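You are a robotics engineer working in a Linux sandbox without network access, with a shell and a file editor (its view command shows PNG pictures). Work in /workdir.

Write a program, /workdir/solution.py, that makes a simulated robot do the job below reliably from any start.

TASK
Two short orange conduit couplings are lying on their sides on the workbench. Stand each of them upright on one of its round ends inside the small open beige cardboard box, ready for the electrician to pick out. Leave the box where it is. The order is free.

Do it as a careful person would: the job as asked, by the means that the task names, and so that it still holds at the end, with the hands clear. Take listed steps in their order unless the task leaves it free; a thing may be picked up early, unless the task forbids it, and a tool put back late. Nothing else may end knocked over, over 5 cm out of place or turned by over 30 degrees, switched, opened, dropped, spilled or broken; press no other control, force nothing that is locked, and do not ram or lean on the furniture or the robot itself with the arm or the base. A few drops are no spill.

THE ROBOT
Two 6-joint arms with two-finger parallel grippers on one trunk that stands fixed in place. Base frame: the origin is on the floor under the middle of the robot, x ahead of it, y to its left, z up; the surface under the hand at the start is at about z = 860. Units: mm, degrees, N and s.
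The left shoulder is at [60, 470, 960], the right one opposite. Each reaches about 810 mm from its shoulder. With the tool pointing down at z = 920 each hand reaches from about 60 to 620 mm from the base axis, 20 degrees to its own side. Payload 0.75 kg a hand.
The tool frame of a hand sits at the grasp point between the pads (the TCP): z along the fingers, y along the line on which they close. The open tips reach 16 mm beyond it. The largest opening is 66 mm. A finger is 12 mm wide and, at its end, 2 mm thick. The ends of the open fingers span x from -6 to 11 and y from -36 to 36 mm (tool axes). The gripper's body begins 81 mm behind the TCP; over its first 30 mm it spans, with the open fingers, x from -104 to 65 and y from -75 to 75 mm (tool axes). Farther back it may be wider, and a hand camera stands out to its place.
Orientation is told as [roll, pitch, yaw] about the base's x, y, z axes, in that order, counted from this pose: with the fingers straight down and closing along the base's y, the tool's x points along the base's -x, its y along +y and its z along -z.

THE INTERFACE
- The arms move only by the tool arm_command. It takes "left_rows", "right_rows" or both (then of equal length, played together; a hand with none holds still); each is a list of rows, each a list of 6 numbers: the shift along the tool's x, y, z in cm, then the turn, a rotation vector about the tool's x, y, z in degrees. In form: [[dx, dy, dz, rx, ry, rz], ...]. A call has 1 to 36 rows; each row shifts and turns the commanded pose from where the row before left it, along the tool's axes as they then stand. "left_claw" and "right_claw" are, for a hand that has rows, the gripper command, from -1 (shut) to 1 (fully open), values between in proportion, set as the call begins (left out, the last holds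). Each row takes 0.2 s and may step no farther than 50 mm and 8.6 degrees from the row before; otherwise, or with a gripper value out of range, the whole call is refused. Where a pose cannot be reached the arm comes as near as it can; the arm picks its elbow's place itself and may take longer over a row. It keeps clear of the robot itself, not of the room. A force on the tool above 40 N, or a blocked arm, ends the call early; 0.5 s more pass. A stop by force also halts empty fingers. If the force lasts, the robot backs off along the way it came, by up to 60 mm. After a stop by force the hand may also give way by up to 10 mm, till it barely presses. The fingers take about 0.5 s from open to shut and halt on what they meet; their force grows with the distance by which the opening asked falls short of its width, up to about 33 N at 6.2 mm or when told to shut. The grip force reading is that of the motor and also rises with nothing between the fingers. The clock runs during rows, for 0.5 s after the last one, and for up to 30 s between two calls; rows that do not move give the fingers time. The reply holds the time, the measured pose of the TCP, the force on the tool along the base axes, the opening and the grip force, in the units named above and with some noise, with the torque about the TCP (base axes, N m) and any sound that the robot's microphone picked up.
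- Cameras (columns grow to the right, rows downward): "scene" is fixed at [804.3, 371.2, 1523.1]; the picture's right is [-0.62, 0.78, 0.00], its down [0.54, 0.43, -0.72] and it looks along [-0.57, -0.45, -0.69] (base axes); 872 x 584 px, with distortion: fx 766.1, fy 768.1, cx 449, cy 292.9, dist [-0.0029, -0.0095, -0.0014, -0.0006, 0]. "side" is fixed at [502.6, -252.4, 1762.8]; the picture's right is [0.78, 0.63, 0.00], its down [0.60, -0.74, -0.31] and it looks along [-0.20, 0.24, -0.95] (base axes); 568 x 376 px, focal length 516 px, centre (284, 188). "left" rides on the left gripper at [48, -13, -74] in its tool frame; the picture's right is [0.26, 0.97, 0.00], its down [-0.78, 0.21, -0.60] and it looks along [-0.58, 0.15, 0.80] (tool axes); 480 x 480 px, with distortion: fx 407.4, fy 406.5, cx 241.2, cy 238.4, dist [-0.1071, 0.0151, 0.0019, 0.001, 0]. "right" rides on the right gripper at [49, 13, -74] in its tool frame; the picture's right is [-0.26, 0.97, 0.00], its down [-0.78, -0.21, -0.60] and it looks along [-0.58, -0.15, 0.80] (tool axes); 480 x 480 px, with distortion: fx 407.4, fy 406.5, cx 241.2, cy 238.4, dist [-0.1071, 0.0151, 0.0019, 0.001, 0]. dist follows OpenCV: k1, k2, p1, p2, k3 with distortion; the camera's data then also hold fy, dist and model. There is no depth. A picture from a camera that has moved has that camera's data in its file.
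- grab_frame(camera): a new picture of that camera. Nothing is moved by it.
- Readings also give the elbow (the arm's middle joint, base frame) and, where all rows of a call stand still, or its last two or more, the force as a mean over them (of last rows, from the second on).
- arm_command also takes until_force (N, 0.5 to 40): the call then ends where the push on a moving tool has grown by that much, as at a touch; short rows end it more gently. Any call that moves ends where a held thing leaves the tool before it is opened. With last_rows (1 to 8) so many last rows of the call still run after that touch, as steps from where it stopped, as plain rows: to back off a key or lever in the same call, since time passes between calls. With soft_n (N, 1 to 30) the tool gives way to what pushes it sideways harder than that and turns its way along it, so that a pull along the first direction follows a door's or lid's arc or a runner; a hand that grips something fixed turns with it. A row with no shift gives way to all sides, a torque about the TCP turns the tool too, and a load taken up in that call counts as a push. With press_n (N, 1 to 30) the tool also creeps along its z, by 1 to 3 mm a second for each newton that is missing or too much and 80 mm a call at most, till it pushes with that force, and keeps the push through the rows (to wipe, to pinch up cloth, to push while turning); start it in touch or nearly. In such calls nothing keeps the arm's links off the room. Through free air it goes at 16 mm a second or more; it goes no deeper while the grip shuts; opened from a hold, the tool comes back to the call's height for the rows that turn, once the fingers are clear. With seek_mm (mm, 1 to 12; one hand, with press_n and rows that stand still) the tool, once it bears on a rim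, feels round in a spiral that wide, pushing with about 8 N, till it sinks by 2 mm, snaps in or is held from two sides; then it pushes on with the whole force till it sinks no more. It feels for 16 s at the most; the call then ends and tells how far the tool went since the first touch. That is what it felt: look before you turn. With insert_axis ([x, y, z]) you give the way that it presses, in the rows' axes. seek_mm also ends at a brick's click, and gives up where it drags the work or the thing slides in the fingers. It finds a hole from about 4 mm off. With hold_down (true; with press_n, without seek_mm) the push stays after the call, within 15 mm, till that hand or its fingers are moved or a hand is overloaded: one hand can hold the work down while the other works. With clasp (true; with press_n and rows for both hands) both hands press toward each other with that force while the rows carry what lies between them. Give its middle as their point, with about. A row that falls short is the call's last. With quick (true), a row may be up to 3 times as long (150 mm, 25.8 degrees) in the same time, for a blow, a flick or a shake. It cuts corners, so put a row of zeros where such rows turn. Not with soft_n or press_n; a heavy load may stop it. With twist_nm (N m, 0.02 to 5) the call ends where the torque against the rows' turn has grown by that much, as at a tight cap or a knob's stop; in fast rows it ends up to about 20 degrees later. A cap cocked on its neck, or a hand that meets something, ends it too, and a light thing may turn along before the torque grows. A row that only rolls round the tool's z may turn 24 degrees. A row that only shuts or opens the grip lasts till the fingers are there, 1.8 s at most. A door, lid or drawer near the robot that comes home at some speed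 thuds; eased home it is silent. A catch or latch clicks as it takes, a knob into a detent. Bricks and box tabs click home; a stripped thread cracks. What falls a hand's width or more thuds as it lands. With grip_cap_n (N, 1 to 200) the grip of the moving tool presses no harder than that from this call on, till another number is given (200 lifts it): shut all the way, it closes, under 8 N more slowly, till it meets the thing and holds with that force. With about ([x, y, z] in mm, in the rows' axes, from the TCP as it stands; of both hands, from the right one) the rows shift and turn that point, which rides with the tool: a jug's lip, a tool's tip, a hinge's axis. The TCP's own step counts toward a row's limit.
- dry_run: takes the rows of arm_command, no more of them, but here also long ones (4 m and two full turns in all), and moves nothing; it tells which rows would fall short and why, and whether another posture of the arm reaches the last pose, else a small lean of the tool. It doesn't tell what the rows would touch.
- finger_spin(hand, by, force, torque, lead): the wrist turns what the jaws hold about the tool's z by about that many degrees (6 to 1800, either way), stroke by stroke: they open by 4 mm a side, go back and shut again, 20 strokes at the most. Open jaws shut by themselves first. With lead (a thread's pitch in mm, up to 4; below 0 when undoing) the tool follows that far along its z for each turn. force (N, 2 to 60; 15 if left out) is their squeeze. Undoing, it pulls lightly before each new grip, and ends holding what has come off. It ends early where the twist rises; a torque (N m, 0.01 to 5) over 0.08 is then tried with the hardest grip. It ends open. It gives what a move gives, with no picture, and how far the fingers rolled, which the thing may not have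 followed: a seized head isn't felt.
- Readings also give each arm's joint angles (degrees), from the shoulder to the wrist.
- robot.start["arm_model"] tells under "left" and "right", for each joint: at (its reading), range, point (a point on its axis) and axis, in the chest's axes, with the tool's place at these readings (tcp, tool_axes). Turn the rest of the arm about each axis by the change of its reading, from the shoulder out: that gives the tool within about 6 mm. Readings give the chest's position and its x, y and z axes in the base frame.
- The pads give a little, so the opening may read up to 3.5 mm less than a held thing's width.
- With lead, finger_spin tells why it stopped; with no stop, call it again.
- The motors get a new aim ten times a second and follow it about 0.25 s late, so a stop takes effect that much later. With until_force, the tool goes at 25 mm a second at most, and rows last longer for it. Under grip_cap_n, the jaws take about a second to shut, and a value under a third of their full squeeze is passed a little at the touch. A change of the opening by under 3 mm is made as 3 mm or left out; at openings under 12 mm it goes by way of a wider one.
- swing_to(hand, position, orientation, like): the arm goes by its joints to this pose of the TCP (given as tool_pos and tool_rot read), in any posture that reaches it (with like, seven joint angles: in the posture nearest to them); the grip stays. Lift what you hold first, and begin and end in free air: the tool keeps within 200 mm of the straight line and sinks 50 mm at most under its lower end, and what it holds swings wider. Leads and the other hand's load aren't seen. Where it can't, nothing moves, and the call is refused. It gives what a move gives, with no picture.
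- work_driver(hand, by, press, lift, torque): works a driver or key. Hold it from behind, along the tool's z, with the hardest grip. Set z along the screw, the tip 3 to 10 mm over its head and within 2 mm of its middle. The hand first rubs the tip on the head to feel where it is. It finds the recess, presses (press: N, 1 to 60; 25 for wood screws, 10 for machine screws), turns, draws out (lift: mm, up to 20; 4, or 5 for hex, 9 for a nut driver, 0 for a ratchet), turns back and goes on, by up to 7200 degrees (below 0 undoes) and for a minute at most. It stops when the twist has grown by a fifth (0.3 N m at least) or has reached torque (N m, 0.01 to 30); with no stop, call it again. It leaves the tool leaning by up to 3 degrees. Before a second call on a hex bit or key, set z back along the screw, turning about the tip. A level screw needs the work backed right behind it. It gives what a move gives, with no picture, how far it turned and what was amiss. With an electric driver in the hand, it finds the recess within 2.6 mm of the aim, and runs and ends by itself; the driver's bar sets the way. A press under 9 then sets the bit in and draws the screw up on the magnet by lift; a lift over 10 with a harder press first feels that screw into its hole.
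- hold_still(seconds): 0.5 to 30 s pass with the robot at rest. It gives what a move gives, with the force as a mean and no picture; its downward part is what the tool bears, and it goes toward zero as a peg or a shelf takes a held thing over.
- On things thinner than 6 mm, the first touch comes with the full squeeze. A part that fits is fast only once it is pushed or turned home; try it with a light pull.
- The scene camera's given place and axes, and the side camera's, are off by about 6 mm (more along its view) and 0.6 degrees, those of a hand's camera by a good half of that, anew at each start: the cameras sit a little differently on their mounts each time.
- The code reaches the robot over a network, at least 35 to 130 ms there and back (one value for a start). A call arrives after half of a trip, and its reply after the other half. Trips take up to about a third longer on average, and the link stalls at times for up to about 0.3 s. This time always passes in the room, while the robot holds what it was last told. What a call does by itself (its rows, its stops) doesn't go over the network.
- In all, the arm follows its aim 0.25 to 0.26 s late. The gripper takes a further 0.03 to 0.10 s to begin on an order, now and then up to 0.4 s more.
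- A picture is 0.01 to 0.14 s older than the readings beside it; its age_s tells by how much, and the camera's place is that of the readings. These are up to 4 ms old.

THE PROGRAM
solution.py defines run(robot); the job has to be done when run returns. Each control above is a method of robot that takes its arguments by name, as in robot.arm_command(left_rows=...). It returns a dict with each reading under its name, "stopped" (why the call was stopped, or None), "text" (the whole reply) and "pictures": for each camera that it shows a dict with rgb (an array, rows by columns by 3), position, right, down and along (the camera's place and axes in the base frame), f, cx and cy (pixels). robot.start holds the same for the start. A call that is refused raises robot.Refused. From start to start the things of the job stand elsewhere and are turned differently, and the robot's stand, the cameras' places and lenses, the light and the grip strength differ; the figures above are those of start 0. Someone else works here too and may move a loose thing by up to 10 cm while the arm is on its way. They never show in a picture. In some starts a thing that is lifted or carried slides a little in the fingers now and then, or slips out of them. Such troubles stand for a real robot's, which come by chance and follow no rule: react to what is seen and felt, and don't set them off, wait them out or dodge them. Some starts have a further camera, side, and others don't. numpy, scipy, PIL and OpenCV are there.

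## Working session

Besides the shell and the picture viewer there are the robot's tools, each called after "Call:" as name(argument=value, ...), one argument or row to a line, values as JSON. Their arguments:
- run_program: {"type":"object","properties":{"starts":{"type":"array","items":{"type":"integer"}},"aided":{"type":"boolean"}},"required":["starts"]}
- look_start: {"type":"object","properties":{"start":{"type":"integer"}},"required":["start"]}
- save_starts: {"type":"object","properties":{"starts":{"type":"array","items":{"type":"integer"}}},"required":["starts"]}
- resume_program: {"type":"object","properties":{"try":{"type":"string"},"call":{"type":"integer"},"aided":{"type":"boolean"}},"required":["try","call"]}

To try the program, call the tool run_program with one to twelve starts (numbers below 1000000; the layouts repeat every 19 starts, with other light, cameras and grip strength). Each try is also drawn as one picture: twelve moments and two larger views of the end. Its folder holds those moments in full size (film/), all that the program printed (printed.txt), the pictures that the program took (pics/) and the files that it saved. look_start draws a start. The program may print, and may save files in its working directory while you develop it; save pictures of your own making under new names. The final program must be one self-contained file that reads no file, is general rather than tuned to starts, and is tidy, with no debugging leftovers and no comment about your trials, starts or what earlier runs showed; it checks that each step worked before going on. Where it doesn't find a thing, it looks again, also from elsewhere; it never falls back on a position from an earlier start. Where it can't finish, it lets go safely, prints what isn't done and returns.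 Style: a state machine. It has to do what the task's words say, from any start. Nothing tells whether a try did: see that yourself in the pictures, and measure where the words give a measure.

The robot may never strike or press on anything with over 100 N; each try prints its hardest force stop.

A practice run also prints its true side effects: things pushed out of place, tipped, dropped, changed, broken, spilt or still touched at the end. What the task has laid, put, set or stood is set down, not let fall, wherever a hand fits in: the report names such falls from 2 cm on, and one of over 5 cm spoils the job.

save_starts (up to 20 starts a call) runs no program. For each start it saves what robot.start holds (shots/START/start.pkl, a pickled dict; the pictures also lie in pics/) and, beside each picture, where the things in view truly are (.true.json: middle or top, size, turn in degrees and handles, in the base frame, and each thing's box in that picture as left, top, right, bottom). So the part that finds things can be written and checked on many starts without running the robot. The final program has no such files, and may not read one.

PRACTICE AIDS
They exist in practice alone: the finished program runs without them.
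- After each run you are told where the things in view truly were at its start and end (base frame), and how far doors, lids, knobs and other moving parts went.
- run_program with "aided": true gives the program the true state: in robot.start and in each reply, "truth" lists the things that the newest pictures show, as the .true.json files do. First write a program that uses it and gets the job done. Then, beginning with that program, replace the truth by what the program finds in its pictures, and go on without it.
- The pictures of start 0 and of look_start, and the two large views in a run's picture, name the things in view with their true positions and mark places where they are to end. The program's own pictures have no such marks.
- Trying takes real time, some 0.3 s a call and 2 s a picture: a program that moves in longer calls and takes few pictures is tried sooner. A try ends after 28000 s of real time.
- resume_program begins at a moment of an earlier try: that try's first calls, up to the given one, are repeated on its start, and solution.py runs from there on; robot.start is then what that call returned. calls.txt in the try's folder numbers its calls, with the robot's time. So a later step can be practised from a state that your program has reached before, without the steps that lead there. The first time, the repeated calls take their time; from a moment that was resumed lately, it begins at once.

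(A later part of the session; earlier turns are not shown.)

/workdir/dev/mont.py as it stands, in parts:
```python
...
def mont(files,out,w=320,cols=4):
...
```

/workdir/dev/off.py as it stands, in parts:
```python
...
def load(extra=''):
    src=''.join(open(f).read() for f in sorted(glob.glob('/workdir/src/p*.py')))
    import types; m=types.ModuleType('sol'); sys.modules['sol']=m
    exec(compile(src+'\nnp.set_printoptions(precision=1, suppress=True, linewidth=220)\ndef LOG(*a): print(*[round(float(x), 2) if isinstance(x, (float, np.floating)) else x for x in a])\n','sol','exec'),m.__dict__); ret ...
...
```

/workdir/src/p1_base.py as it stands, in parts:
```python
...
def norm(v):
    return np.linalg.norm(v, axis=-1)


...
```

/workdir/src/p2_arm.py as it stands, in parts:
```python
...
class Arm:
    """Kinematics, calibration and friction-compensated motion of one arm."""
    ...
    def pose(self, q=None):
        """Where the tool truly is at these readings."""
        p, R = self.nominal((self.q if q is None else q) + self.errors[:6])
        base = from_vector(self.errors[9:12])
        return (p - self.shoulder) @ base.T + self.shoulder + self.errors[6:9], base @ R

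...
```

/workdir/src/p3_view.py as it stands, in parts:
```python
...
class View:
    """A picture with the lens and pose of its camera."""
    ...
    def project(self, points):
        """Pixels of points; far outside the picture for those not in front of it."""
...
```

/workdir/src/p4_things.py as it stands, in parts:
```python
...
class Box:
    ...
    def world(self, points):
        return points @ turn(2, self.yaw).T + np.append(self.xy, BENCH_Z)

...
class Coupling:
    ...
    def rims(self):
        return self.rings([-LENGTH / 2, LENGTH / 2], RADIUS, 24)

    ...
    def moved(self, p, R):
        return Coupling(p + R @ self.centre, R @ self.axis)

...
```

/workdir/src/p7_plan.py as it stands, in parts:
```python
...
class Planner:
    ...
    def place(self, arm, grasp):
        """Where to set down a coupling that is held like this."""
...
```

```bash
cd /workdir && grep -v "settle \|seen\|gone?\|    box\|  fit" runs/009_start10/log.txt | cut -c1-215; ls runs/009_start10/pics | tr '\n' ' '; cat dev/off.py dev/mont.py
```

```text
[0#0] STATE calibrate 
[67#30] calib 1273 0.93 0.54 [284 176 212 234 212 174 177  47 154 239  33 237 201] [-0.2 -0.2 -0.2  0.8 -1.4 -1.9 -0.1 -0.5 -2.7 -0.2  0.2  0.   2.3 -0.1 -0.2 -0.   0.1  0. ] [-0.   0.1  0.  -0.6 -0.9  0.   0.1  0.5
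[67#30] STATE locate c[284, -138, 873] y-90.0 t0 s[346, -10, 885] y95.0 t0 c[462, 133, 873] y128.0 t0
[80#37]   observe 4 B(350.7 -11.5 94.4) C(288.8 -138.9 873.0|-0.00 1.00 0.00) C(467.7 131.6 873.0|-0.61 0.79 0.00) 2
[80#37] STATE map_bench c[284, -138, 873] y-90.0 t0 s[346, -10, 885] y95.0 t0 c[462, 133, 873] y128.0 t0
[80#37] STATE choose c[284, -138, 873] y-90.0 t0 s[346, -10, 885] y95.0 t0 c[462, 133, 873] y128.0 t0
[80#37]   pick right -46 lie[ 289. -139.] tilt 44 op 46 cl [ 4 27 85 99] c 2.8 q [  38.    6.  133.   75.   36. -115.]
[80#37] STATE reach c[284, -138, 873] y-90.0 t0 s[346, -10, 885] y95.0 t0 c[462, 133, 873] y128.0 t0
[95#41] STATE take c[284, -138, 873] y-90.0 t0 s[346, -10, 885] y95.0 t0 c[462, 133, 873] y128.0 t0
[99#44]    low [0.3 0.5 0.5]
[101#45]   gripped 25.5 C(-4.5 0.3 17.0|-0.72 -0.00 0.70)
[103#46] STATE carry c[285, -138, 916] y-89.0 t1 s[346, -10, 885] y95.0 t0 c[462, 133, 873] y128.0 t0
[103#47]   held 25.5 C(-4.5 0.0 17.0|0.72 0.00 -0.70) C(-7.2 0.0 16.3|0.76 -0.00 -0.66) 0.66 c[285, -138, 916] y-89.0 t1 s[346, -10, 885] y95.0 t0 c[462, 133, 873] y128.0 t0
[103#47]   place right -49 stand[ 348. -128.] tilt 49 op 46 cl [23 21 13 99] c 1.6 q [ 71.  22. 105. -56.  65. -61.]
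[108#48] STATE aim c[341, -129, 920] y155.0 t94 s[346, -10, 885] y95.0 t0 c[462, 133, 873] y128.0 t0
[108#49]   held 25.5 C(-7.2 0.0 16.3|0.76 -0.00 -0.66) C(-8.0 -0.0 16.4|0.69 -0.00 -0.72) 0.84 c[341, -129, 920] y155.0 t94 s[346, -10, 885] y95.0 t0 c[462, 133, 873] y128.0 t0
[108#50] SETBACK a coupling slid in the fingers
[108#50] STATE carry c[341, -129, 920] y155.0 t94 s[346, -10, 885] y95.0 t0 c[462, 133, 873] y128.0 t0
[108#51]   held 25.5 C(-8.0 -0.0 16.4|0.69 -0.00 -0.72) C(-8.0 0.0 16.3|0.69 -0.00 -0.72) 0.77 c[341, -129, 920] y155.0 t94 s[346, -10, 885] y95.0 t0 c[462, 133, 873] y128.0 t0
[108#51]   place right -44 stand[372. -92.] tilt 44 op 46 cl [26 21 23 99] c 1.6 q [ 34.  23. 101.  55.  54.  76.]
[118#53] STATE aim c[368, -93, 927] y146.0 t89 s[346, -10, 885] y95.0 t0 c[462, 133, 873] y128.0 t0
[118#54]   held 25.5 C(-8.0 0.0 16.3|0.69 -0.00 -0.72) C(-8.0 -0.0 16.0|0.71 -0.00 -0.71) 0.62 c[368, -93, 927] y146.0 t89 s[346, -10, 885] y95.0 t0 c[462, 133, 873] y128.0 t0
[118#55] STATE set_down c[368, -93, 927] y146.0 t89 s[346, -10, 885] y95.0 t0 c[462, 133, 873] y128.0 t0
[124#60]    low [0.2 0.  1.1]
[125#61]    low [0.2 0.  1.1]
[126#62]    low [0.3 0.3 0.9]
[126#62]   down c[368, -91, 883] y-141.0 t90 s[346, -10, 885] y95.0 t0 c[462, 133, 873] y128.0 t0
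[130#64] STATE locate c[368, -90, 883] y-36.0 t90 s[346, -10, 885] y95.0 t0 c[462, 133, 873] y128.0 t0
[139#70]   observe 3 B(350.7 -11.3 94.3) C(467.5 131.5 873.0|-0.62 0.79 0.00) C(372.7 -91.7 882.5|0.00 0.00 1.00) 2
[139#70] STATE choose c[368, -90, 883] y-36.0 t90 s[346, -10, 885] y95.0 t0 c[462, 133, 873] y128.0 t0
[139#70]   pick right 0 stand[373. -92.] tilt 0 op 46 cl [30 83 17 99] c 1.3 q [ 51.  30.  76.   1.  75. -64.]
[139#70] STATE reach c[368, -90, 883] y-36.0 t90 s[346, -10, 885] y95.0 t0 c[462, 133, 873] y128.0 t0
[151#74] STATE take c[368, -90, 883] y-36.0 t90 s[346, -10, 885] y95.0 t0 c[462, 133, 873] y128.0 t0
[158#80]    low [ 0.4 -0.4  1.3]
[159#81]    low [-0.   0.6 -0.1]
[162#82]   gripped 26.1 C(3.6 0.3 23.4|-0.00 -0.00 -1.00)
[163#83] STATE carry c[369, -91, 925] y-154.0 t90 s[346, -10, 885] y95.0 t0 c[462, 133, 873] y128.0 t0
[163#84]   held 26.1 C(3.6 0.0 23.4|-0.00 -0.00 -1.00) C(3.6 0.0 22.7|-0.01 -0.00 -1.00) 0.41 c[369, -91, 925] y-154.0 t90 s[346, -10, 885] y95.0 t0 c[462, 133, 873] y128.0 t0
[163#84]   place right 0 box[-15.   0.] tilt 0 op 37 cl [32 99  3 99] c 0.4 q [ 57.  38.  61.   0.  82. 142.]
[171#85] STATE aim c[346, -26, 944] y76.0 t90 s[346, -10, 885] y95.0 t0 c[462, 133, 873] y128.0 t0
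[171#86]   held 26.1 C(3.6 0.0 22.7|-0.01 -0.00 -1.00) C(3.7 0.0 23.1|-0.03 -0.00 -1.00) 0.35 c[346, -26, 944] y76.0 t90 s[346, -10, 885] y95.0 t0 c[462, 133, 873] y128.0 t0
[171#87] STATE set_down c[346, -26, 944] y76.0 t90 s[346, -10, 885] y95.0 t0 c[462, 133, 873] y128.0 t0
[182#97]    low [-0.3 -1.5  1.7]
[184#98]    low [-0.4 -1.4  1.8]
[185#99]    low [0.1 0.3 2. ]
[185#99]   down c[347, -25, 887] y93.0 t91 s[346, -10, 885] y95.0 t0 c[462, 133, 873] y128.0 t0
[189#101] STATE locate c[347, -26, 887] y124.0 t90 s[346, -10, 885] y95.0 t0 c[462, 133, 873] y128.0 t0
[202#111]   observe 5 B(350.6 -11.4 94.3) C(352.8 -26.9 885.5|0.00 0.00 1.00) C(467.7 131.7 873.0|-0.61 0.79 0.00) 2
[202#111] STATE choose c[347, -26, 887] y124.0 t90 s[346, -10, 885] y95.0 t0 c[462, 133, 873] y128.0 t0
[202#111]   pick left 90 lie[468. 132.] tilt 0 op 46 cl [ 6 24 75 99] c 3.8 q [ 40.  42.  61.  -1.  80. -10.]
[202#111] STATE reach c[347, -26, 887] y124.0 t90 s[346, -10, 885] y95.0 t0 c[462, 133, 873] y128.0 t0
[218#116] STATE take c[347, -26, 887] y124.0 t90 s[346, -10, 885] y95.0 t0 c[462, 133, 873] y128.0 t0
[225#123]    low [0.1 0.3 1. ]
[226#124]    low [-0.1  0.   0.6]
[229#125]   gripped 25.5 C(7.5 0.1 9.6|1.00 0.00 -0.00)
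[231#126] STATE carry c[347, -26, 887] y124.0 t90 s[346, -10, 885] y95.0 t0 c[463, 132, 915] y128.0 t0
[231#127]   held 25.5 C(7.5 0.0 9.6|-1.00 -0.00 0.00) C(6.6 0.0 7.8|-1.00 -0.00 0.03) 0.62 c[347, -26, 887] y124.0 t90 s[346, -10, 885] y95.0 t0 c[463, 132, 915] y128.0 t0
[231#127]   place left 92 lie[336. 100.] tilt 2 op 46 cl [ 5 37 20 65] c 2.9 q [  54.   26.   88.    0.   69. -125.]
[236#128] STATE aim c[347, -26, 887] y124.0 t90 s[346, -10, 885] y95.0 t0 c[331, 102, 913] y0.0 t2
[236#129]   held 25.5 C(6.6 0.0 7.8|-1.00 -0.00 0.03) C(7.0 0.0 6.0|-1.00 -0.00 0.00) 0.17 c[347, -26, 887] y124.0 t90 s[346, -10, 885] y95.0 t0 c[331, 102, 913] y0.0 t2
[236#130] STATE set_down c[347, -26, 887] y124.0 t90 s[346, -10, 885] y95.0 t0 c[331, 102, 913] y0.0 t2
[241#134]    low [-0.1 -0.3  2.5]
[242#135]    low [ 0.6 -1.3  2.4]
[243#136]    low [ 0.6 -1.2  2.4]
[243#136]   down c[347, -26, 887] y124.0 t90 s[346, -10, 885] y95.0 t0 c[331, 100, 873] y1.0 t1
[247#138] STATE locate c[347, -26, 887] y124.0 t90 s[346, -10, 885] y95.0 t0 c[331, 100, 873] y1.0 t0
[259#148]   observe 5 B(350.3 -11.8 94.4) C(353.3 -28.2 885.5|0.00 0.00 1.00) C(336.1 98.8 873.0|1.00 0.01 0.00) 2
[259#148] STATE choose c[347, -26, 887] y124.0 t90 s[346, -10, 885] y95.0 t0 c[331, 100, 873] y1.0 t0
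[259#148]   pick left 56 lie[336.  99.] tilt 34 op 46 cl [ 4 30 19 67] c 2.7 q [ 43.  46.  60.  22. 101.  44.]
[259#148] STATE reach c[347, -26, 887] y124.0 t90 s[346, -10, 885] y95.0 t0 c[331, 100, 873] y1.0 t0
[272#152] STATE take c[347, -26, 887] y124.0 t90 s[346, -10, 885] y95.0 t0 c[331, 100, 873] y1.0 t0
[277#157]    low [ 0.4 -0.  -0. ]
[280#158]   gripped 25.5 C(8.7 0.0 12.8|-0.83 0.00 -0.56)
[282#159] STATE carry c[347, -26, 887] y124.0 t90 s[346, -10, 885] y95.0 t0 c[331, 101, 917] y1.0 t0
[282#160]   held 25.5 C(8.7 0.0 12.8|-0.83 0.00 -0.56) C(9.8 0.0 8.6|-0.81 0.00 -0.58) 0.22 c[347, -26, 887] y124.0 t90 s[346, -10, 885] y95.0 t0 c[331, 101, 917] y1.0 t0
[282#160]   place left 54 stand[372.  76.] tilt 54 op 46 cl [19 19 16 68] c 1.6 q [  33.   41.   75.   52.   86. -116.]
[287#161] STATE aim c[347, -26, 887] y124.0 t90 s[346, -10, 885] y95.0 t0 c[364, 76, 921] y-120.0 t88
[287#162]   held 25.5 C(9.8 0.0 8.6|-0.81 0.00 -0.58) C(10.7 -0.0 4.4|-0.80 0.00 -0.60) 0.23 c[347, -26, 887] y124.0 t90 s[346, -10, 885] y95.0 t0 c[364, 76, 921] y-120.0 t88
[287#163] SETBACK a coupling slid in the fingers
[287#163] STATE carry c[347, -26, 887] y124.0 t90 s[346, -10, 885] y95.0 t0 c[364, 76, 921] y-120.0 t88
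[287#164]   held 25.5 C(10.7 -0.0 4.4|-0.80 0.00 -0.60) C(11.4 0.0 4.8|-0.75 0.00 -0.66) 0.33 c[347, -26, 887] y124.0 t90 s[346, -10, 885] y95.0 t0 c[364, 76, 921] y-120.0 t88
[287#164]   place left 49 stand[372.  76.] tilt 49 op 46 cl [17 27 13 64] c 1.6 q [  35.   39.   76.   47.   83. -114.]
[289#165] STATE aim c[347, -26, 887] y124.0 t90 s[346, -10, 885] y95.0 t0 c[364, 75, 922] y-132.0 t83
[289#166]   held 25.5 C(11.4 0.0 4.8|-0.75 0.00 -0.66) C(10.8 0.0 4.0|-0.78 0.00 -0.62) 0.27 c[347, -26, 887] y124.0 t90 s[346, -10, 885] y95.0 t0 c[364, 75, 922] y-132.0 t83
[289#167] STATE set_down c[347, -26, 887] y124.0 t90 s[346, -10, 885] y95.0 t0 c[364, 75, 922] y-132.0 t83
[296#172]    low [ 0.8 -0.3  3.8]
[297#173]    low [ 0.7 -0.4  3.8]
[298#174]    low [ 0.8 -0.5  3.8]
[298#174]   down c[347, -26, 887] y124.0 t90 s[346, -10, 885] y95.0 t0 c[363, 73, 883] y-132.0 t86
[301#176] STATE locate c[347, -26, 887] y124.0 t90 s[346, -10, 885] y95.0 t0 c[364, 75, 883] y-121.0 t90
[312#184]   observe 4 B(350.6 -11.6 94.4) C(352.4 -27.7 885.5|0.00 0.00 1.00) C(369.0 74.0 882.5|0.00 0.00 1.00) 2
[312#184] STATE choose c[347, -26, 887] y124.0 t90 s[346, -10, 885] y95.0 t0 c[364, 75, 883] y-121.0 t90
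[312#184]   pick left 0 stand[369.  74.] tilt 0 op 46 cl [30 94 20 62] c 1.3 q [ 52.  33.  71.  -1.  78. -21.]
[312#184] STATE reach c[347, -26, 887] y124.0 t90 s[346, -10, 885] y95.0 t0 c[364, 75, 883] y-121.0 t90
[324#188] STATE take c[347, -26, 887] y124.0 t90 s[346, -10, 885] y95.0 t0 c[364, 75, 883] y-121.0 t90
[329#192]    low [-0.   0.  -0.7]
[331#193]   gripped 25.8 C(2.8 0.0 22.8|0.01 -0.00 -1.00)
[333#194] STATE carry c[347, -26, 887] y124.0 t90 s[346, -10, 885] y95.0 t0 c[363, 75, 926] y-80.0 t90
[333#195]   held 25.8 C(2.8 0.0 22.8|0.01 -0.00 -1.00) C(2.5 -0.0 19.5|0.02 0.00 -1.00) 0.26 c[347, -26, 887] y124.0 t90 s[346, -10, 885] y95.0 t0 c[363, 75, 926] y-80.0 t90
[333#195]   place left -1 box[22. -0.] tilt 1 op 36 cl [29 99  2 17] c 0.5 q [ 58.  44.  52.  -2.  87. -25.]
[335#196] STATE aim c[347, -26, 887] y124.0 t90 s[346, -10, 885] y95.0 t0 c[343, 14, 943] y-90.0 t89
[335#197]   held 25.8 C(2.5 -0.0 19.5|0.02 0.00 -1.00) C(2.8 0.0 16.2|-0.03 0.00 -1.00) 0.22 c[347, -26, 887] y124.0 t90 s[346, -10, 885] y95.0 t0 c[343, 14, 943] y-90.0 t89
[335#198] SETBACK a coupling slid in the fingers
[335#198] STATE carry c[347, -26, 887] y124.0 t90 s[346, -10, 885] y95.0 t0 c[343, 14, 943] y-90.0 t89
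[335#199]   held 25.8 C(2.8 0.0 16.2|-0.03 0.00 -1.00) C(2.9 0.0 16.8|-0.02 -0.00 -1.00) 0.29 c[347, -26, 887] y124.0 t90 s[346, -10, 885] y95.0 t0 c[343, 14, 943] y-90.0 t89
[335#199]   place left 1 box[22. -0.] tilt 1 op 34 cl [26 99  1 16] c 0.7 q [ 58.  42.  56.  -1.  83. -26.]
[337#200] STATE aim c[347, -26, 887] y124.0 t90 s[346, -10, 885] y95.0 t0 c[343, 12, 938] y85.0 t90
[337#201]   held 25.8 C(2.9 0.0 16.8|-0.02 -0.00 -1.00) C(2.9 0.0 17.4|-0.01 -0.00 -1.00) 0.19 c[347, -26, 887] y124.0 t90 s[346, -10, 885] y95.0 t0 c[343, 12, 938] y85.0 t90
[337#202] STATE set_down c[347, -26, 887] y124.0 t90 s[346, -10, 885] y95.0 t0 c[343, 12, 938] y85.0 t90
[344#207]    low [ 0.2 -0.3  2.1]
[345#208]    low [ 0.3 -0.2  2.2]
[346#209]    low [ 0.3 -0.5  2.2]
[346#209]   down c[347, -26, 886] y123.0 t90 s[346, -10, 885] y95.0 t0 c[344, 12, 887] y-101.0 t90
[350#211] STATE locate c[347, -26, 886] y123.0 t90 s[346, -10, 885] y95.0 t0 c[344, 12, 886] y-130.0 t90
[365#223]   observe 6 B(350.9 -12.0 94.3) C(349.0 10.0 889.9|-0.02 0.02 1.00) C(352.5 -27.1 893.1|-0.05 -0.02 1.00) 2
[365#223] STATE choose c[347, -26, 886] y123.0 t90 s[346, -10, 885] y95.0 t0 c[344, 12, 886] y-130.0 t90
[365#223]   pick right 0 box[-15.  -0.] tilt 3 op 39 cl [39 99  4 15] c 1.0 q [ 57.  36.  64.  -1.  78. 123.]
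[365#223] STATE reach c[347, -26, 886] y123.0 t90 s[346, -10, 885] y95.0 t0 c[344, 12, 886] y-130.0 t90
[382#228] STATE take c[347, -26, 886] y123.0 t90 s[346, -10, 885] y95.0 t0 c[344, 12, 886] y-130.0 t90
[389#233]    low [-0.6 -0.6 -0.7]
[391#234]   gripped 25.5 C(3.3 0.8 22.8|0.00 -0.00 -1.00)
[393#235] STATE carry c[344, -27, 951] y171.0 t90 s[346, -10, 885] y95.0 t0 c[344, 12, 886] y-131.0 t90
[393#236]   held 25.5 C(3.3 0.0 22.8|0.00 -0.00 -1.00) C(5.8 -0.0 23.3|-0.02 -0.00 -1.00) 0.37 c[344, -27, 951] y171.0 t90 s[346, -10, 885] y95.0 t0 c[344, 12, 886] y-131.0 t90
[393#236]   place right 1 box[-15.  -0.] tilt 1 op 37 cl [33 99  3 21] c 0.0 q [ 56.  38.  61.   0.  82. 142.]
[395#237] STATE aim c[347, -27, 943] y29.0 t91 s[346, -10, 885] y95.0 t0 c[344, 12, 886] y-131.0 t90
[395#238]   held 25.5 C(5.8 -0.0 23.3|-0.02 -0.00 -1.00) C(5.8 0.0 23.8|-0.05 -0.00 -1.00) 0.34 c[347, -27, 943] y29.0 t91 s[346, -10, 885] y95.0 t0 c[344, 12, 886] y-131.0 t90
[395#239] STATE set_down c[347, -27, 943] y29.0 t91 s[346, -10, 885] y95.0 t0 c[344, 12, 886] y-131.0 t90
[403#245]    low [-1.1 -0.4  2.8]
[404#246]    low [-0.4  0.1  2.7]
[405#247]    low [0.4 0.9 2.7]
[405#247]   down c[347, -26, 887] y72.0 t92 s[346, -10, 885] y95.0 t0 c[344, 12, 886] y-66.0 t90
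[409#249] STATE locate c[347, -27, 886] y105.0 t90 s[346, -10, 885] y95.0 t0 c[344, 12, 886] y-130.0 t90
[420#259]   observe 5 B(351.2 -11.0 94.3) C(352.3 -28.5 885.5|0.00 0.00 1.00) C(348.6 11.8 885.5|0.00 0.00 1.00) 2
[420#259] STATE finish c[347, -27, 886] y105.0 t90 s[346, -10, 885] y95.0 t0 c[344, 12, 886] y-130.0 t90
[427#260] END real 720.51
000_left.json 000_left.png 000_right.json 000_right.png 000_scene.json 000_scene.png 000_side.json 000_side.png 006_scene.json 006_scene.png 009_left.json 009_left.png 011_left.json 011_left.png 014_left.json 014_left.png 016_left.json 016_left.png 019_left.json 019_left.png 021_left.json 021_left.png 026_right.json 026_right.png 028_right.json 028_right.png 031_right.json 031_right.png 033_right.json 033_right.png 036_right.json 036_right.png 038_right.json 038_right.png 040_scene.json 040_scene.png 042_right.json 042_right.png 045_right.json 045_right.png 047_right.json 047_right.png 050_right.json 050_right.png 051_scene.json 051_scene.png 059_right.json 059_right.png 062_right.json 062_right.png 063_scene.json 063_scene.png 064_right.json 064_right.png 068_right.json 068_right.png 069_scene.json 069_scene.png 080_scene.json 080_scene.png 083_right.json 083_right.png 086_right.json 086_right.png 089_right.json 089_right.png 090_scene.json 090_scene.png 102_right.json 102_right.png 105_right.json 105_right.png 106_scene.json 106_scene.png 122_scene.json 122_scene.png 125_right.json 125_right.png 127_right.json 127_right.png 130_right.json 130_right.png 132_right.json 132_right.png 136_left.json 136_left.png 137_scene.json 137_scene.png 150_left.json 150_left.png 152_left.json 152_left.png 153_scene.json 153_scene.png 162_scene.json 162_scene.png 165_left.json 165_left.png 167_left.json 167_left.png 169_left.json 169_left.png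 171_left.json 171_left.png 174_left.json 174_left.png 175_scene.json 175_scene.png 184_left.json 184_left.png 187_left.json 187_left.png 188_scene.json 188_scene.png 189_left.json 189_left.png 191_left.json 191_left.png 192_scene.json 192_scene.png 202_scene.json 202_scene.png 205_left.json 205_left.png 207_left.json 207_left.png 209_left.json 209_left.png 212_left.json 212_left.png 213_scene.json 213_scene.png 221_left.json 221_left.png 223_left.json 223_left.png 224_scene.json 224_scene.png 225_left.json 225_left.png 227_left.json 227_left.png 228_scene.json 228_scene.png 238_scene.json 238_scene.png 241_left.json 241_left.png 243_left.json 243_left.png 245_left.json 245_left.png 247_left.json 247_left.png 249_left.json 249_left.png 253_right.json 253_right.png 254_scene.json 254_scene.png 263_right.json 263_right.png 265_right.json 265_right.png 266_scene.json 266_scene.png 277_scene.json 277_scene.png 280_right.json 280_right.png 282_right.json 282_right.png 284_right.json 284_right.png 286_right.json 286_right.png import sys, glob, os, pickle, json
def load(extra=''):
    src=''.join(open(f).read() for f in sorted(glob.glob('/workdir/src/p*.py')))
    import types; m=types.ModuleType('sol'); sys.modules['sol']=m
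    exec(compile(src+'\nnp.set_printoptions(precision=1, suppress=True, linewidth=220)\ndef LOG(*a): print(*[round(float(x), 2) if isinstance(x, (float, np.floating)) else x for x in a])\n','sol','exec'),m.__dict__); return m
class Fake:
    def __init__(s,n): s.start=pickle.load(open(f'/workdir/shots/{n}/start.pkl','rb'))
def truth(n):
    th={}
    for f in glob.glob(f'/workdir/shots/{n}/pics/*.true.json'):
        for t in json.load(open(f))['things']: th[(t['name'],tuple(t['centre']))]=t
    return list(th.values())
def survey(m, path):
    d=pickle.load(open(path+'/survey.pkl','rb'))
    class R: start=d['start']
    arms=[m.Arm(R,'left'),m.Arm(R,'right')]
    for i,a in enumerate(arms): a.errors=d['x'][18*i:18*i+18]
    views=[]; th={}
    for name,pic,tr in d['pics']:
        v=m.View(pic,{'left':arms[0],'right':arms[1]}.get(name)); v.place(d['x'][-6:]); views.append(v)
        for t in tr: th[(t['name'],tuple(t['centre']))]=t
    return arms,views,list(th.values())
import sys, cv2, numpy as np, glob, os
def mont(files,out,w=320,cols=4):
    ims=[]
    for f in files:
        i=cv2.imread(f) if isinstance(f,str) else f
        k=w/max(i.shape[:2]); i=cv2.resize(i,None,fx=k,fy=k,interpolation=cv2.INTER_AREA if k<1 else cv2.INTER_CUBIC)
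        if isinstance(f,str): cv2.putText(i,os.path.basename(f)[:-4],(4,16),0,.5,(0,255,0),1)
        ims.append(i)
    h=max(i.shape[0] for i in ims)
    ims=[cv2.copyMakeBorder(i,0,h-i.shape[0],0,w-i.shape[1],0) for i in ims]
    while len(ims)%cols: ims.append(ims[0]*0)
    cv2.imwrite(out,np.vstack([np.hstack(ims[k:k+cols]) for k in range(0,len(ims),cols)]))
if __name__=='__main__':
    mont(sys.argv[3:],'/workdir/pics/m.png',int(sys.argv[1]),int(sys.argv[2]))
```

```bash
cd /workdir && cat > dev/t_h.py <<'E'
import sys, pickle, glob, numpy as np, cv2
sys.path.insert(0,'/workdir/dev')
from off import *; from mont import mont
m=load()
def open_run(path):
    w=pickle.load(open(path+'/world.pkl','rb')); meta=pickle.load(open(path+'/meta.pkl','rb'))
    class R: start=w['start']
    arms={n:m.Arm(R,n) for n in ('left','right')}
    for a,e in zip(arms.values(),w['errors']): a.errors=e
    files=[f for f in sorted(glob.glob(path+'/pics/*.png')) if not f.split('/')[-1].startswith('000')]
    assert len(files)==len(meta),(len(files),len(meta))
    def view(n):
        i=[k for k,x in enumerate(meta) if x['n']==n][0]; x=meta[i]
        pic=dict(x['pic'],rgb=cv2.imread(files[i])[...,::-1].copy())
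        a=arms.get(x['camera'])
        if a: a.width=x['width']
        v=m.View(pic,a); v.place(w['scene']); v.truth=x['truth']; v.file=files[i]
        return v
    return arms,view,meta,w
if __name__=='__main__':
    arms,view,meta,w=open_run(sys.argv[1])
    ims=[]
    for n in map(int,sys.argv[2:]):
        v=view(n); im=v.rgb[...,::-1].copy()
        c,_=cv2.findContours(v.orange.astype(np.uint8),cv2.RETR_LIST,cv2.CHAIN_APPROX_NONE)
        cv2.drawContours(im,c,-1,(255,255,0),1); cv2.putText(im,str(n),(5,20),0,.6,(0,255,0),2)
        ims.append(im)
    mont(ims,'/workdir/pics/m.png',480,3)
E
python3 dev/t_h.py runs/009_start10 47 49 84 127 160 195
```

```text
(no output)
```

View /workdir/pics/m.png

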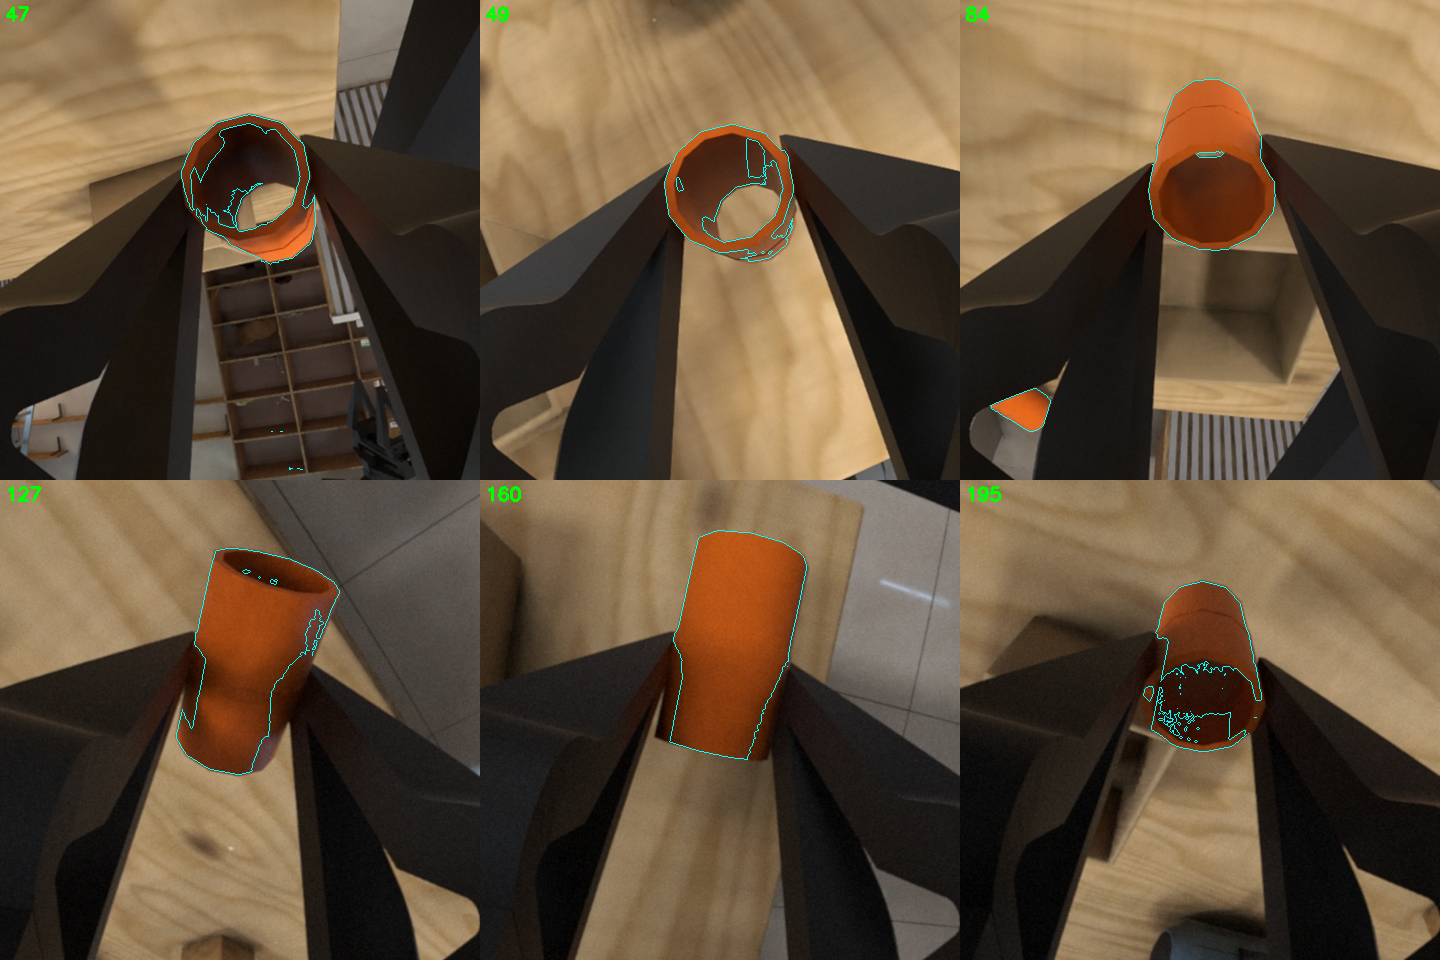

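```bash
cd /workdir && cat > dev/t_h2.py <<'E'
import sys; sys.path.insert(0,'/workdir/dev')
from t_h import *
arms,view,meta,w=open_run('runs/009_start10')
C=lambda *a: m.Coupling(np.array(a[:3],float),np.array(a[3:])/np.linalg.norm(a[3:]))
G={47:C(-4.5,0,17,.72,0,-.70),49:C(-4.5,0,17,.72,0,-.70),54:C(-4.5,0,17,.72,0,-.70),84:C(3.6,0,23.4,0,0,-1),127:C(7.5,0,9.6,-1,0,0),129:C(7.5,0,9.6,-1,0,0),160:C(8.7,0,12.8,-.83,0,-.56),166:C(8.7,0,12.8,-.83,0,-.56),195:C(2.8,0,22.8,0,0,-1),201:C(2.8,0,22.8,0,0,-1),236:C(3.3,0,22.8,0,0,-1),238:C(3.3,0,22.8,0,0,-1)}
ims=[]
for n,g in G.items():
    v=view(n); im=v.rgb[...,::-1].copy(); p,R=v.arm.pose(v.q)
    im=cv2.resize((255*(im/255.)**0.7).astype(np.uint8),None,fx=2,fy=2,interpolation=cv2.INTER_CUBIC)
    r=v.project(g.moved(p,R).rims())*2+.5
    for k in (0,1): cv2.polylines(im,[r.reshape(24,2,2)[:,k].round().astype(np.int32)],True,(255,255,0),1,cv2.LINE_AA)
    im=im[60:660,220:760].copy(); cv2.putText(im,str(n),(5,20),0,.6,(0,255,0),2); ims.append(im)
mont(ims,'/workdir/pics/m.png',420,4)
for a in arms.values(): print(a.errors, a.mount[0])
E
python3 dev/t_h2.py
```

```text
[-0.2 -0.2 -0.2  0.8 -1.4 -1.9 -0.1 -0.5 -2.7 -0.2  0.2  0.   2.3 -0.1 -0.2 -0.   0.1  0. ] [ 48.3 -12.8 -74.4]
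[-0.   0.1  0.  -0.6 -0.9  0.   0.1  0.5  0.4 -0.1 -0.1 -0.  -1.5 -3.9  1.5  0.2 -0.3  0. ] [ 49.   13.9 -73.9]
```

View /workdir/pics/m.png

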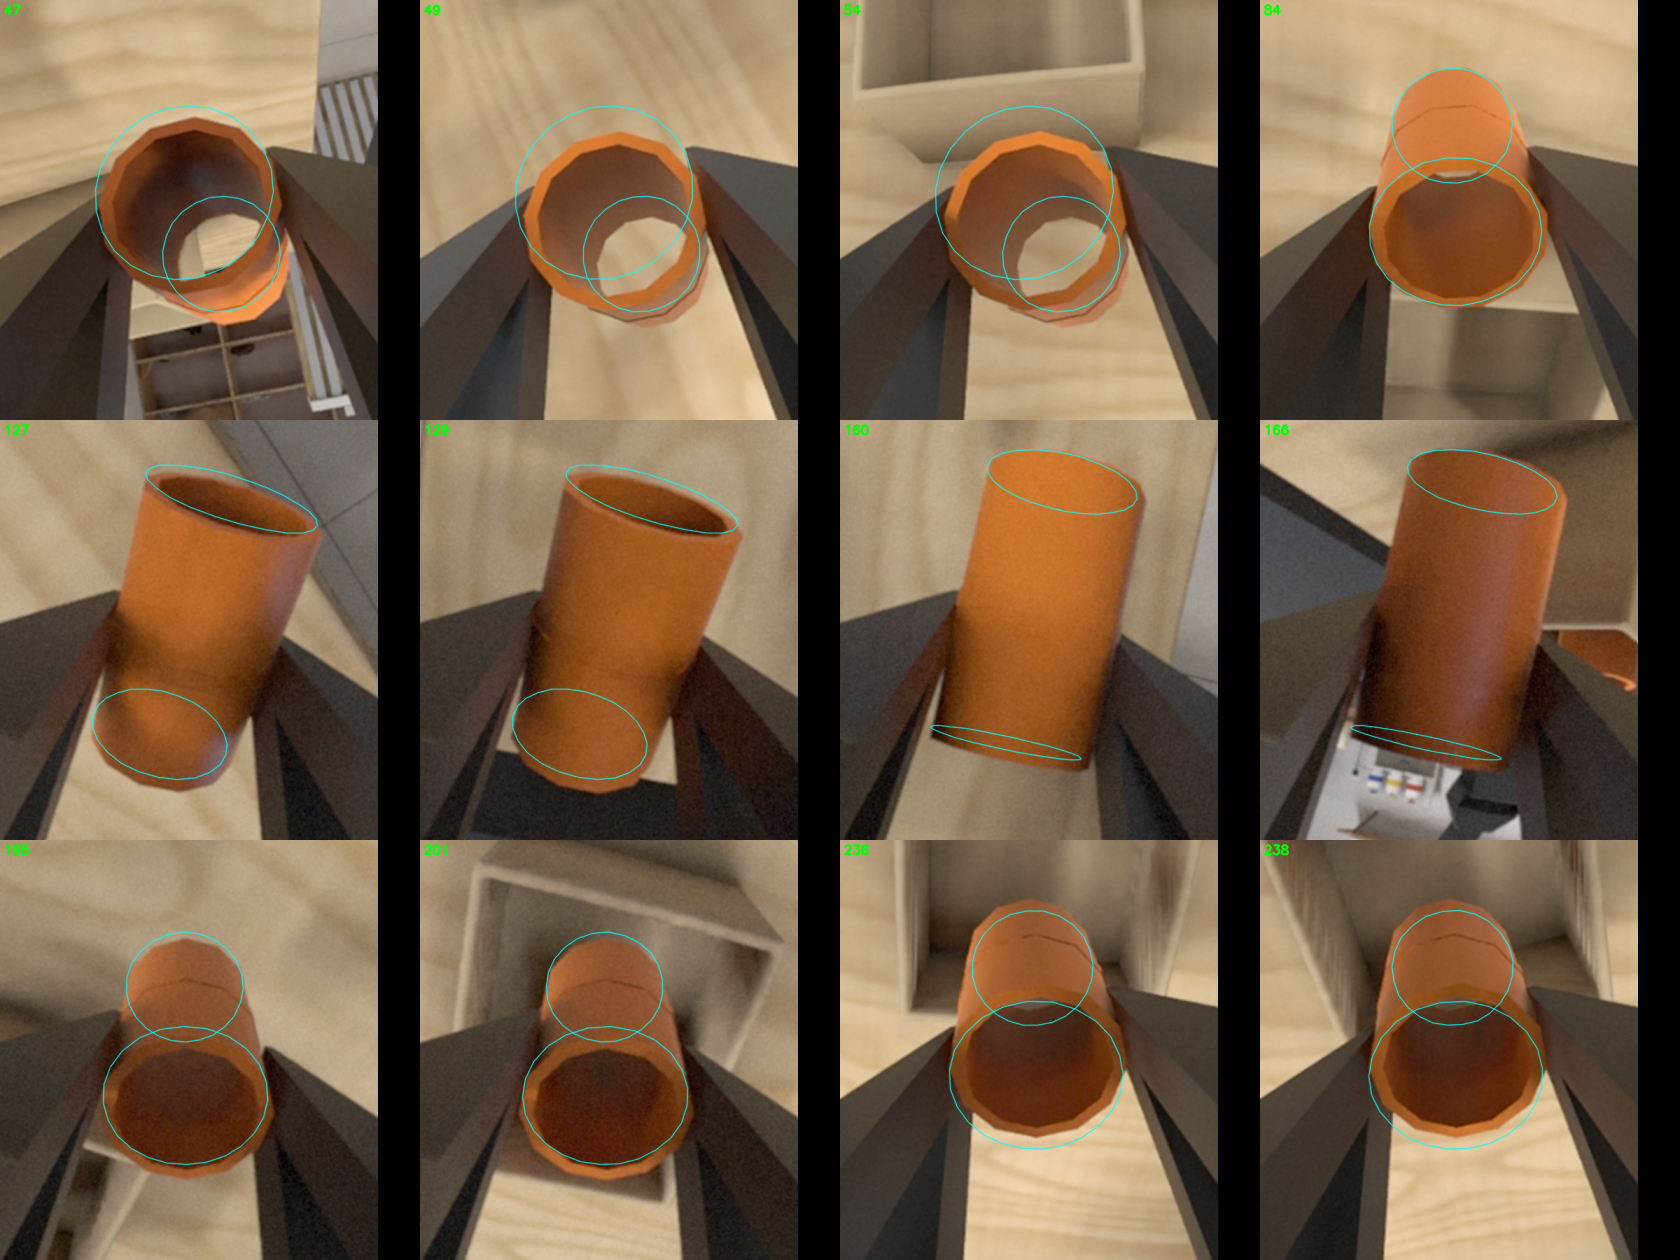

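```bash
cd /workdir && cat > dev/t_h3.py <<'E'
import sys; sys.path.insert(0,'/workdir/dev')
from t_h import *
arms,view,meta,w=open_run('runs/009_start10')
ims=[]
for n in (47,49,84,127,129,160,166,195,201,236):
    v=view(n); red=v.log[...,0]-v.log[...,1]
    warm=v.wood; red=red-np.median(red[warm])
    im=cv2.applyColorMap(np.clip(red*200,0,255).astype(np.uint8),cv2.COLORMAP_JET)
    im=im[30:330,110:380].copy(); cv2.putText(im,str(n),(5,20),0,.6,(0,255,0),2); ims.append(im)
bar=cv2.applyColorMap(np.tile(np.linspace(0,255,270).astype(np.uint8),(300,1)),cv2.COLORMAP_JET)
for k in range(0,13,2): cv2.putText(bar,str(k/10),(int(k*20*270/255),150),0,.35,(0,0,0),1)
mont(ims+[bar],'/workdir/pics/m.png',380,4)
E
python3 dev/t_h3.py; grep -v "settle \|seen\|gone?\|    box\|  fit\|low" runs/009_start5/log.txt | grep "held\|gripped\|down\|SETB\|pick\|place" | cut -c1-200
```

```text
[75#35]   pick right 90 lie[372. -85.] tilt 0 op 46 cl [ 6 35 52 99] c 3.7 q [ 50.  32.  79.  -1.  69. 140.]
[104#45]   gripped 25.4 C(7.1 -0.7 7.8|1.00 -0.01 0.00)
[106#47]   held 25.4 C(7.1 -0.0 7.8|-1.00 0.00 -0.00) C(6.6 -0.0 6.0|-1.00 0.00 -0.00) 0.22 c[377, -87, 916] y-89.0 t0 s[380, 36, 885] y-160.0 t0 c[500, 153, 873] y-105.0 t0
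[106#47]   place right 90 lie[336. -80.] tilt 0 op 46 cl [ 3 59 26 99] c 2.7 q [54. 30. 81. -1. 67. 55.]
[109#49]   held 25.4 C(6.6 -0.0 6.0|-1.00 0.00 -0.00) C(6.7 -0.0 6.0|-1.00 0.00 -0.01) 0.15 c[341, -80, 913] y0.0 t0 s[380, 36, 885] y-160.0 t0 c[500, 153, 873] y-105.0 t0
[109#50] STATE set_down c[341, -80, 913] y0.0 t0 s[380, 36, 885] y-160.0 t0 c[500, 153, 873] y-105.0 t0
[120#60]   down c[341, -81, 873] y0.0 t0 s[380, 36, 885] y-160.0 t0 c[500, 153, 873] y-105.0 t0
[135#70]   pick left -36 lie[336. -80.] tilt 54 op 46 cl [ 4 10 45 99] c 2.6 q [ 81.  53.  56. -58.  70. 100.]
[165#82]   gripped 25.4 C(-4.4 0.0 20.9|-0.59 0.00 0.81)
[167#84]   held 25.4 C(-4.4 0.0 20.9|0.59 -0.00 -0.81) C(-6.6 0.0 18.0|0.59 0.00 -0.81) 1.06 c[340, -81, 916] y-1.0 t0 s[380, 36, 885] y-160.0 t0 c[500, 153, 873] y-105.0 t0
[167#84]   place left -36 box[-15.  -8.] tilt 36 op 32 cl [29 59  0 89] c 1.3 q [ 47.  25.  94.  38.  38. 112.]
[172#86]   held 25.4 C(-6.6 0.0 18.0|0.59 0.00 -0.81) C(-6.3 0.0 16.0|0.56 -0.00 -0.83) 0.14 c[369, 22, 945] y-73.0 t92 s[380, 36, 885] y-160.0 t0 c[500, 153, 873] y-105.0 t0
[172#87] STATE set_down c[369, 22, 945] y-73.0 t92 s[380, 36, 885] y-160.0 t0 c[500, 153, 873] y-105.0 t0
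[183#96] SETBACK a coupling could not be set down
[183#97]   held 25.4 C(-6.3 0.0 16.0|0.56 -0.00 -0.83) C(-5.5 0.0 15.0|0.57 -0.00 -0.82) 0.17 c[370, 23, 935] y81.0 t89 s[380, 36, 885] y-160.0 t0 c[500, 153, 873] y-105.0 t0
[183#97]   place left -35 box[ -8. -15.] tilt 35 op 32 cl [26 60  1 89] c 1.5 q [ 49.  25.  93.  30.  33. 128.]
[185#99]   held 25.4 C(-5.5 0.0 15.0|0.57 -0.00 -0.82) C(-6.4 0.0 16.3|0.56 -0.00 -0.83) 0.17 c[378, 18, 941] y67.0 t90 s[380, 36, 885] y-160.0 t0 c[500, 153, 873] y-105.0 t0
[185#100] STATE set_down c[378, 18, 941] y68.0 t90 s[380, 36, 885] y-160.0 t0 c[500, 153, 873] y-105.0 t0
[193#106]   down c[380, 18, 886] y-123.0 t90 s[380, 36, 885] y-160.0 t0 c[500, 153, 873] y-105.0 t0
[211#118]   pick left 51 lie[493. 155.] tilt 39 op 46 cl [ 4 26 99 99] c 2.8 q [21. 37. 78. 42. 64. 78.]
[226#127]   gripped 25.8 C(10.2 -0.6 13.4|-0.78 -0.00 -0.63)
[228#129]   held 25.8 C(10.2 -0.0 13.4|-0.78 -0.00 -0.63) C(11.9 -0.0 12.1|-0.78 -0.00 -0.62) 0.13 c[380, 17, 887] y-136.0 t90 s[380, 35, 885] y-160.0 t0 c[496, 154, 914] y-105.0 t0
[228#129]   place left 51 stand[444.  76.] tilt 51 op 46 cl [22 33 14 64] c 1.7 q [  30.   50.   55.   49.   86. -109.]
[235#131]   held 25.6 C(11.9 -0.0 12.1|-0.78 -0.00 -0.62) C(13.2 -0.0 12.0|-0.76 0.00 -0.65) 0.16 c[380, 17, 887] y-136.0 t90 s[380, 35, 885] y-160.0 t0 c[450, 74, 920] y-127.0 t93
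[235#132] STATE set_down c[380, 17, 887] y-136.0 t90 s[380, 35, 885] y-160.0 t0 c[450, 74, 920] y-127.0 t93
[243#139]   down c[380, 17, 887] y-136.0 t90 s[380, 35, 885] y-160.0 t0 c[450, 73, 883] y-68.0 t90
[253#147]   pick left 0 stand[443.  74.] tilt 0 op 46 cl [30 99 17 55] c 1.4 q [  47.   44.   51.   -1.   83. -104.]
[267#156]   gripped 25.9 C(3.1 0.5 21.4|0.00 -0.00 -1.00)
[269#158]   held 25.9 C(3.1 0.0 21.4|0.00 -0.00 -1.00) C(3.6 0.0 18.7|0.01 -0.00 -1.00) 0.24 c[380, 17, 887] y-136.0 t90 s[380, 35, 885] y-160.0 t0 c[449, 73, 928] y-114.0 t90
[269#158]   place left -1 box[ 7. 15.] tilt 1 op 35 cl [28 99  2  6] c 0.8 q [ 54.  39.  61.  -1.  78. -27.]
[272#160]   held 25.8 C(3.6 0.0 18.7|0.01 -0.00 -1.00) C(3.9 -0.0 19.1|0.02 -0.00 -1.00) 0.21 c[380, 17, 887] y-136.0 t90 s[380, 35, 885] y-160.0 t0 c[384, 50, 942] y74.0 t90
[272#161] STATE set_down c[380, 17, 887] y-136.0 t90 s[380, 35, 885] y-160.0 t0 c[384, 50, 942] y74.0 t90
[282#169]   down c[380, 17, 886] y-94.0 t90 s[380, 35, 885] y-160.0 t0 c[384, 51, 886] y-69.0 t90
```

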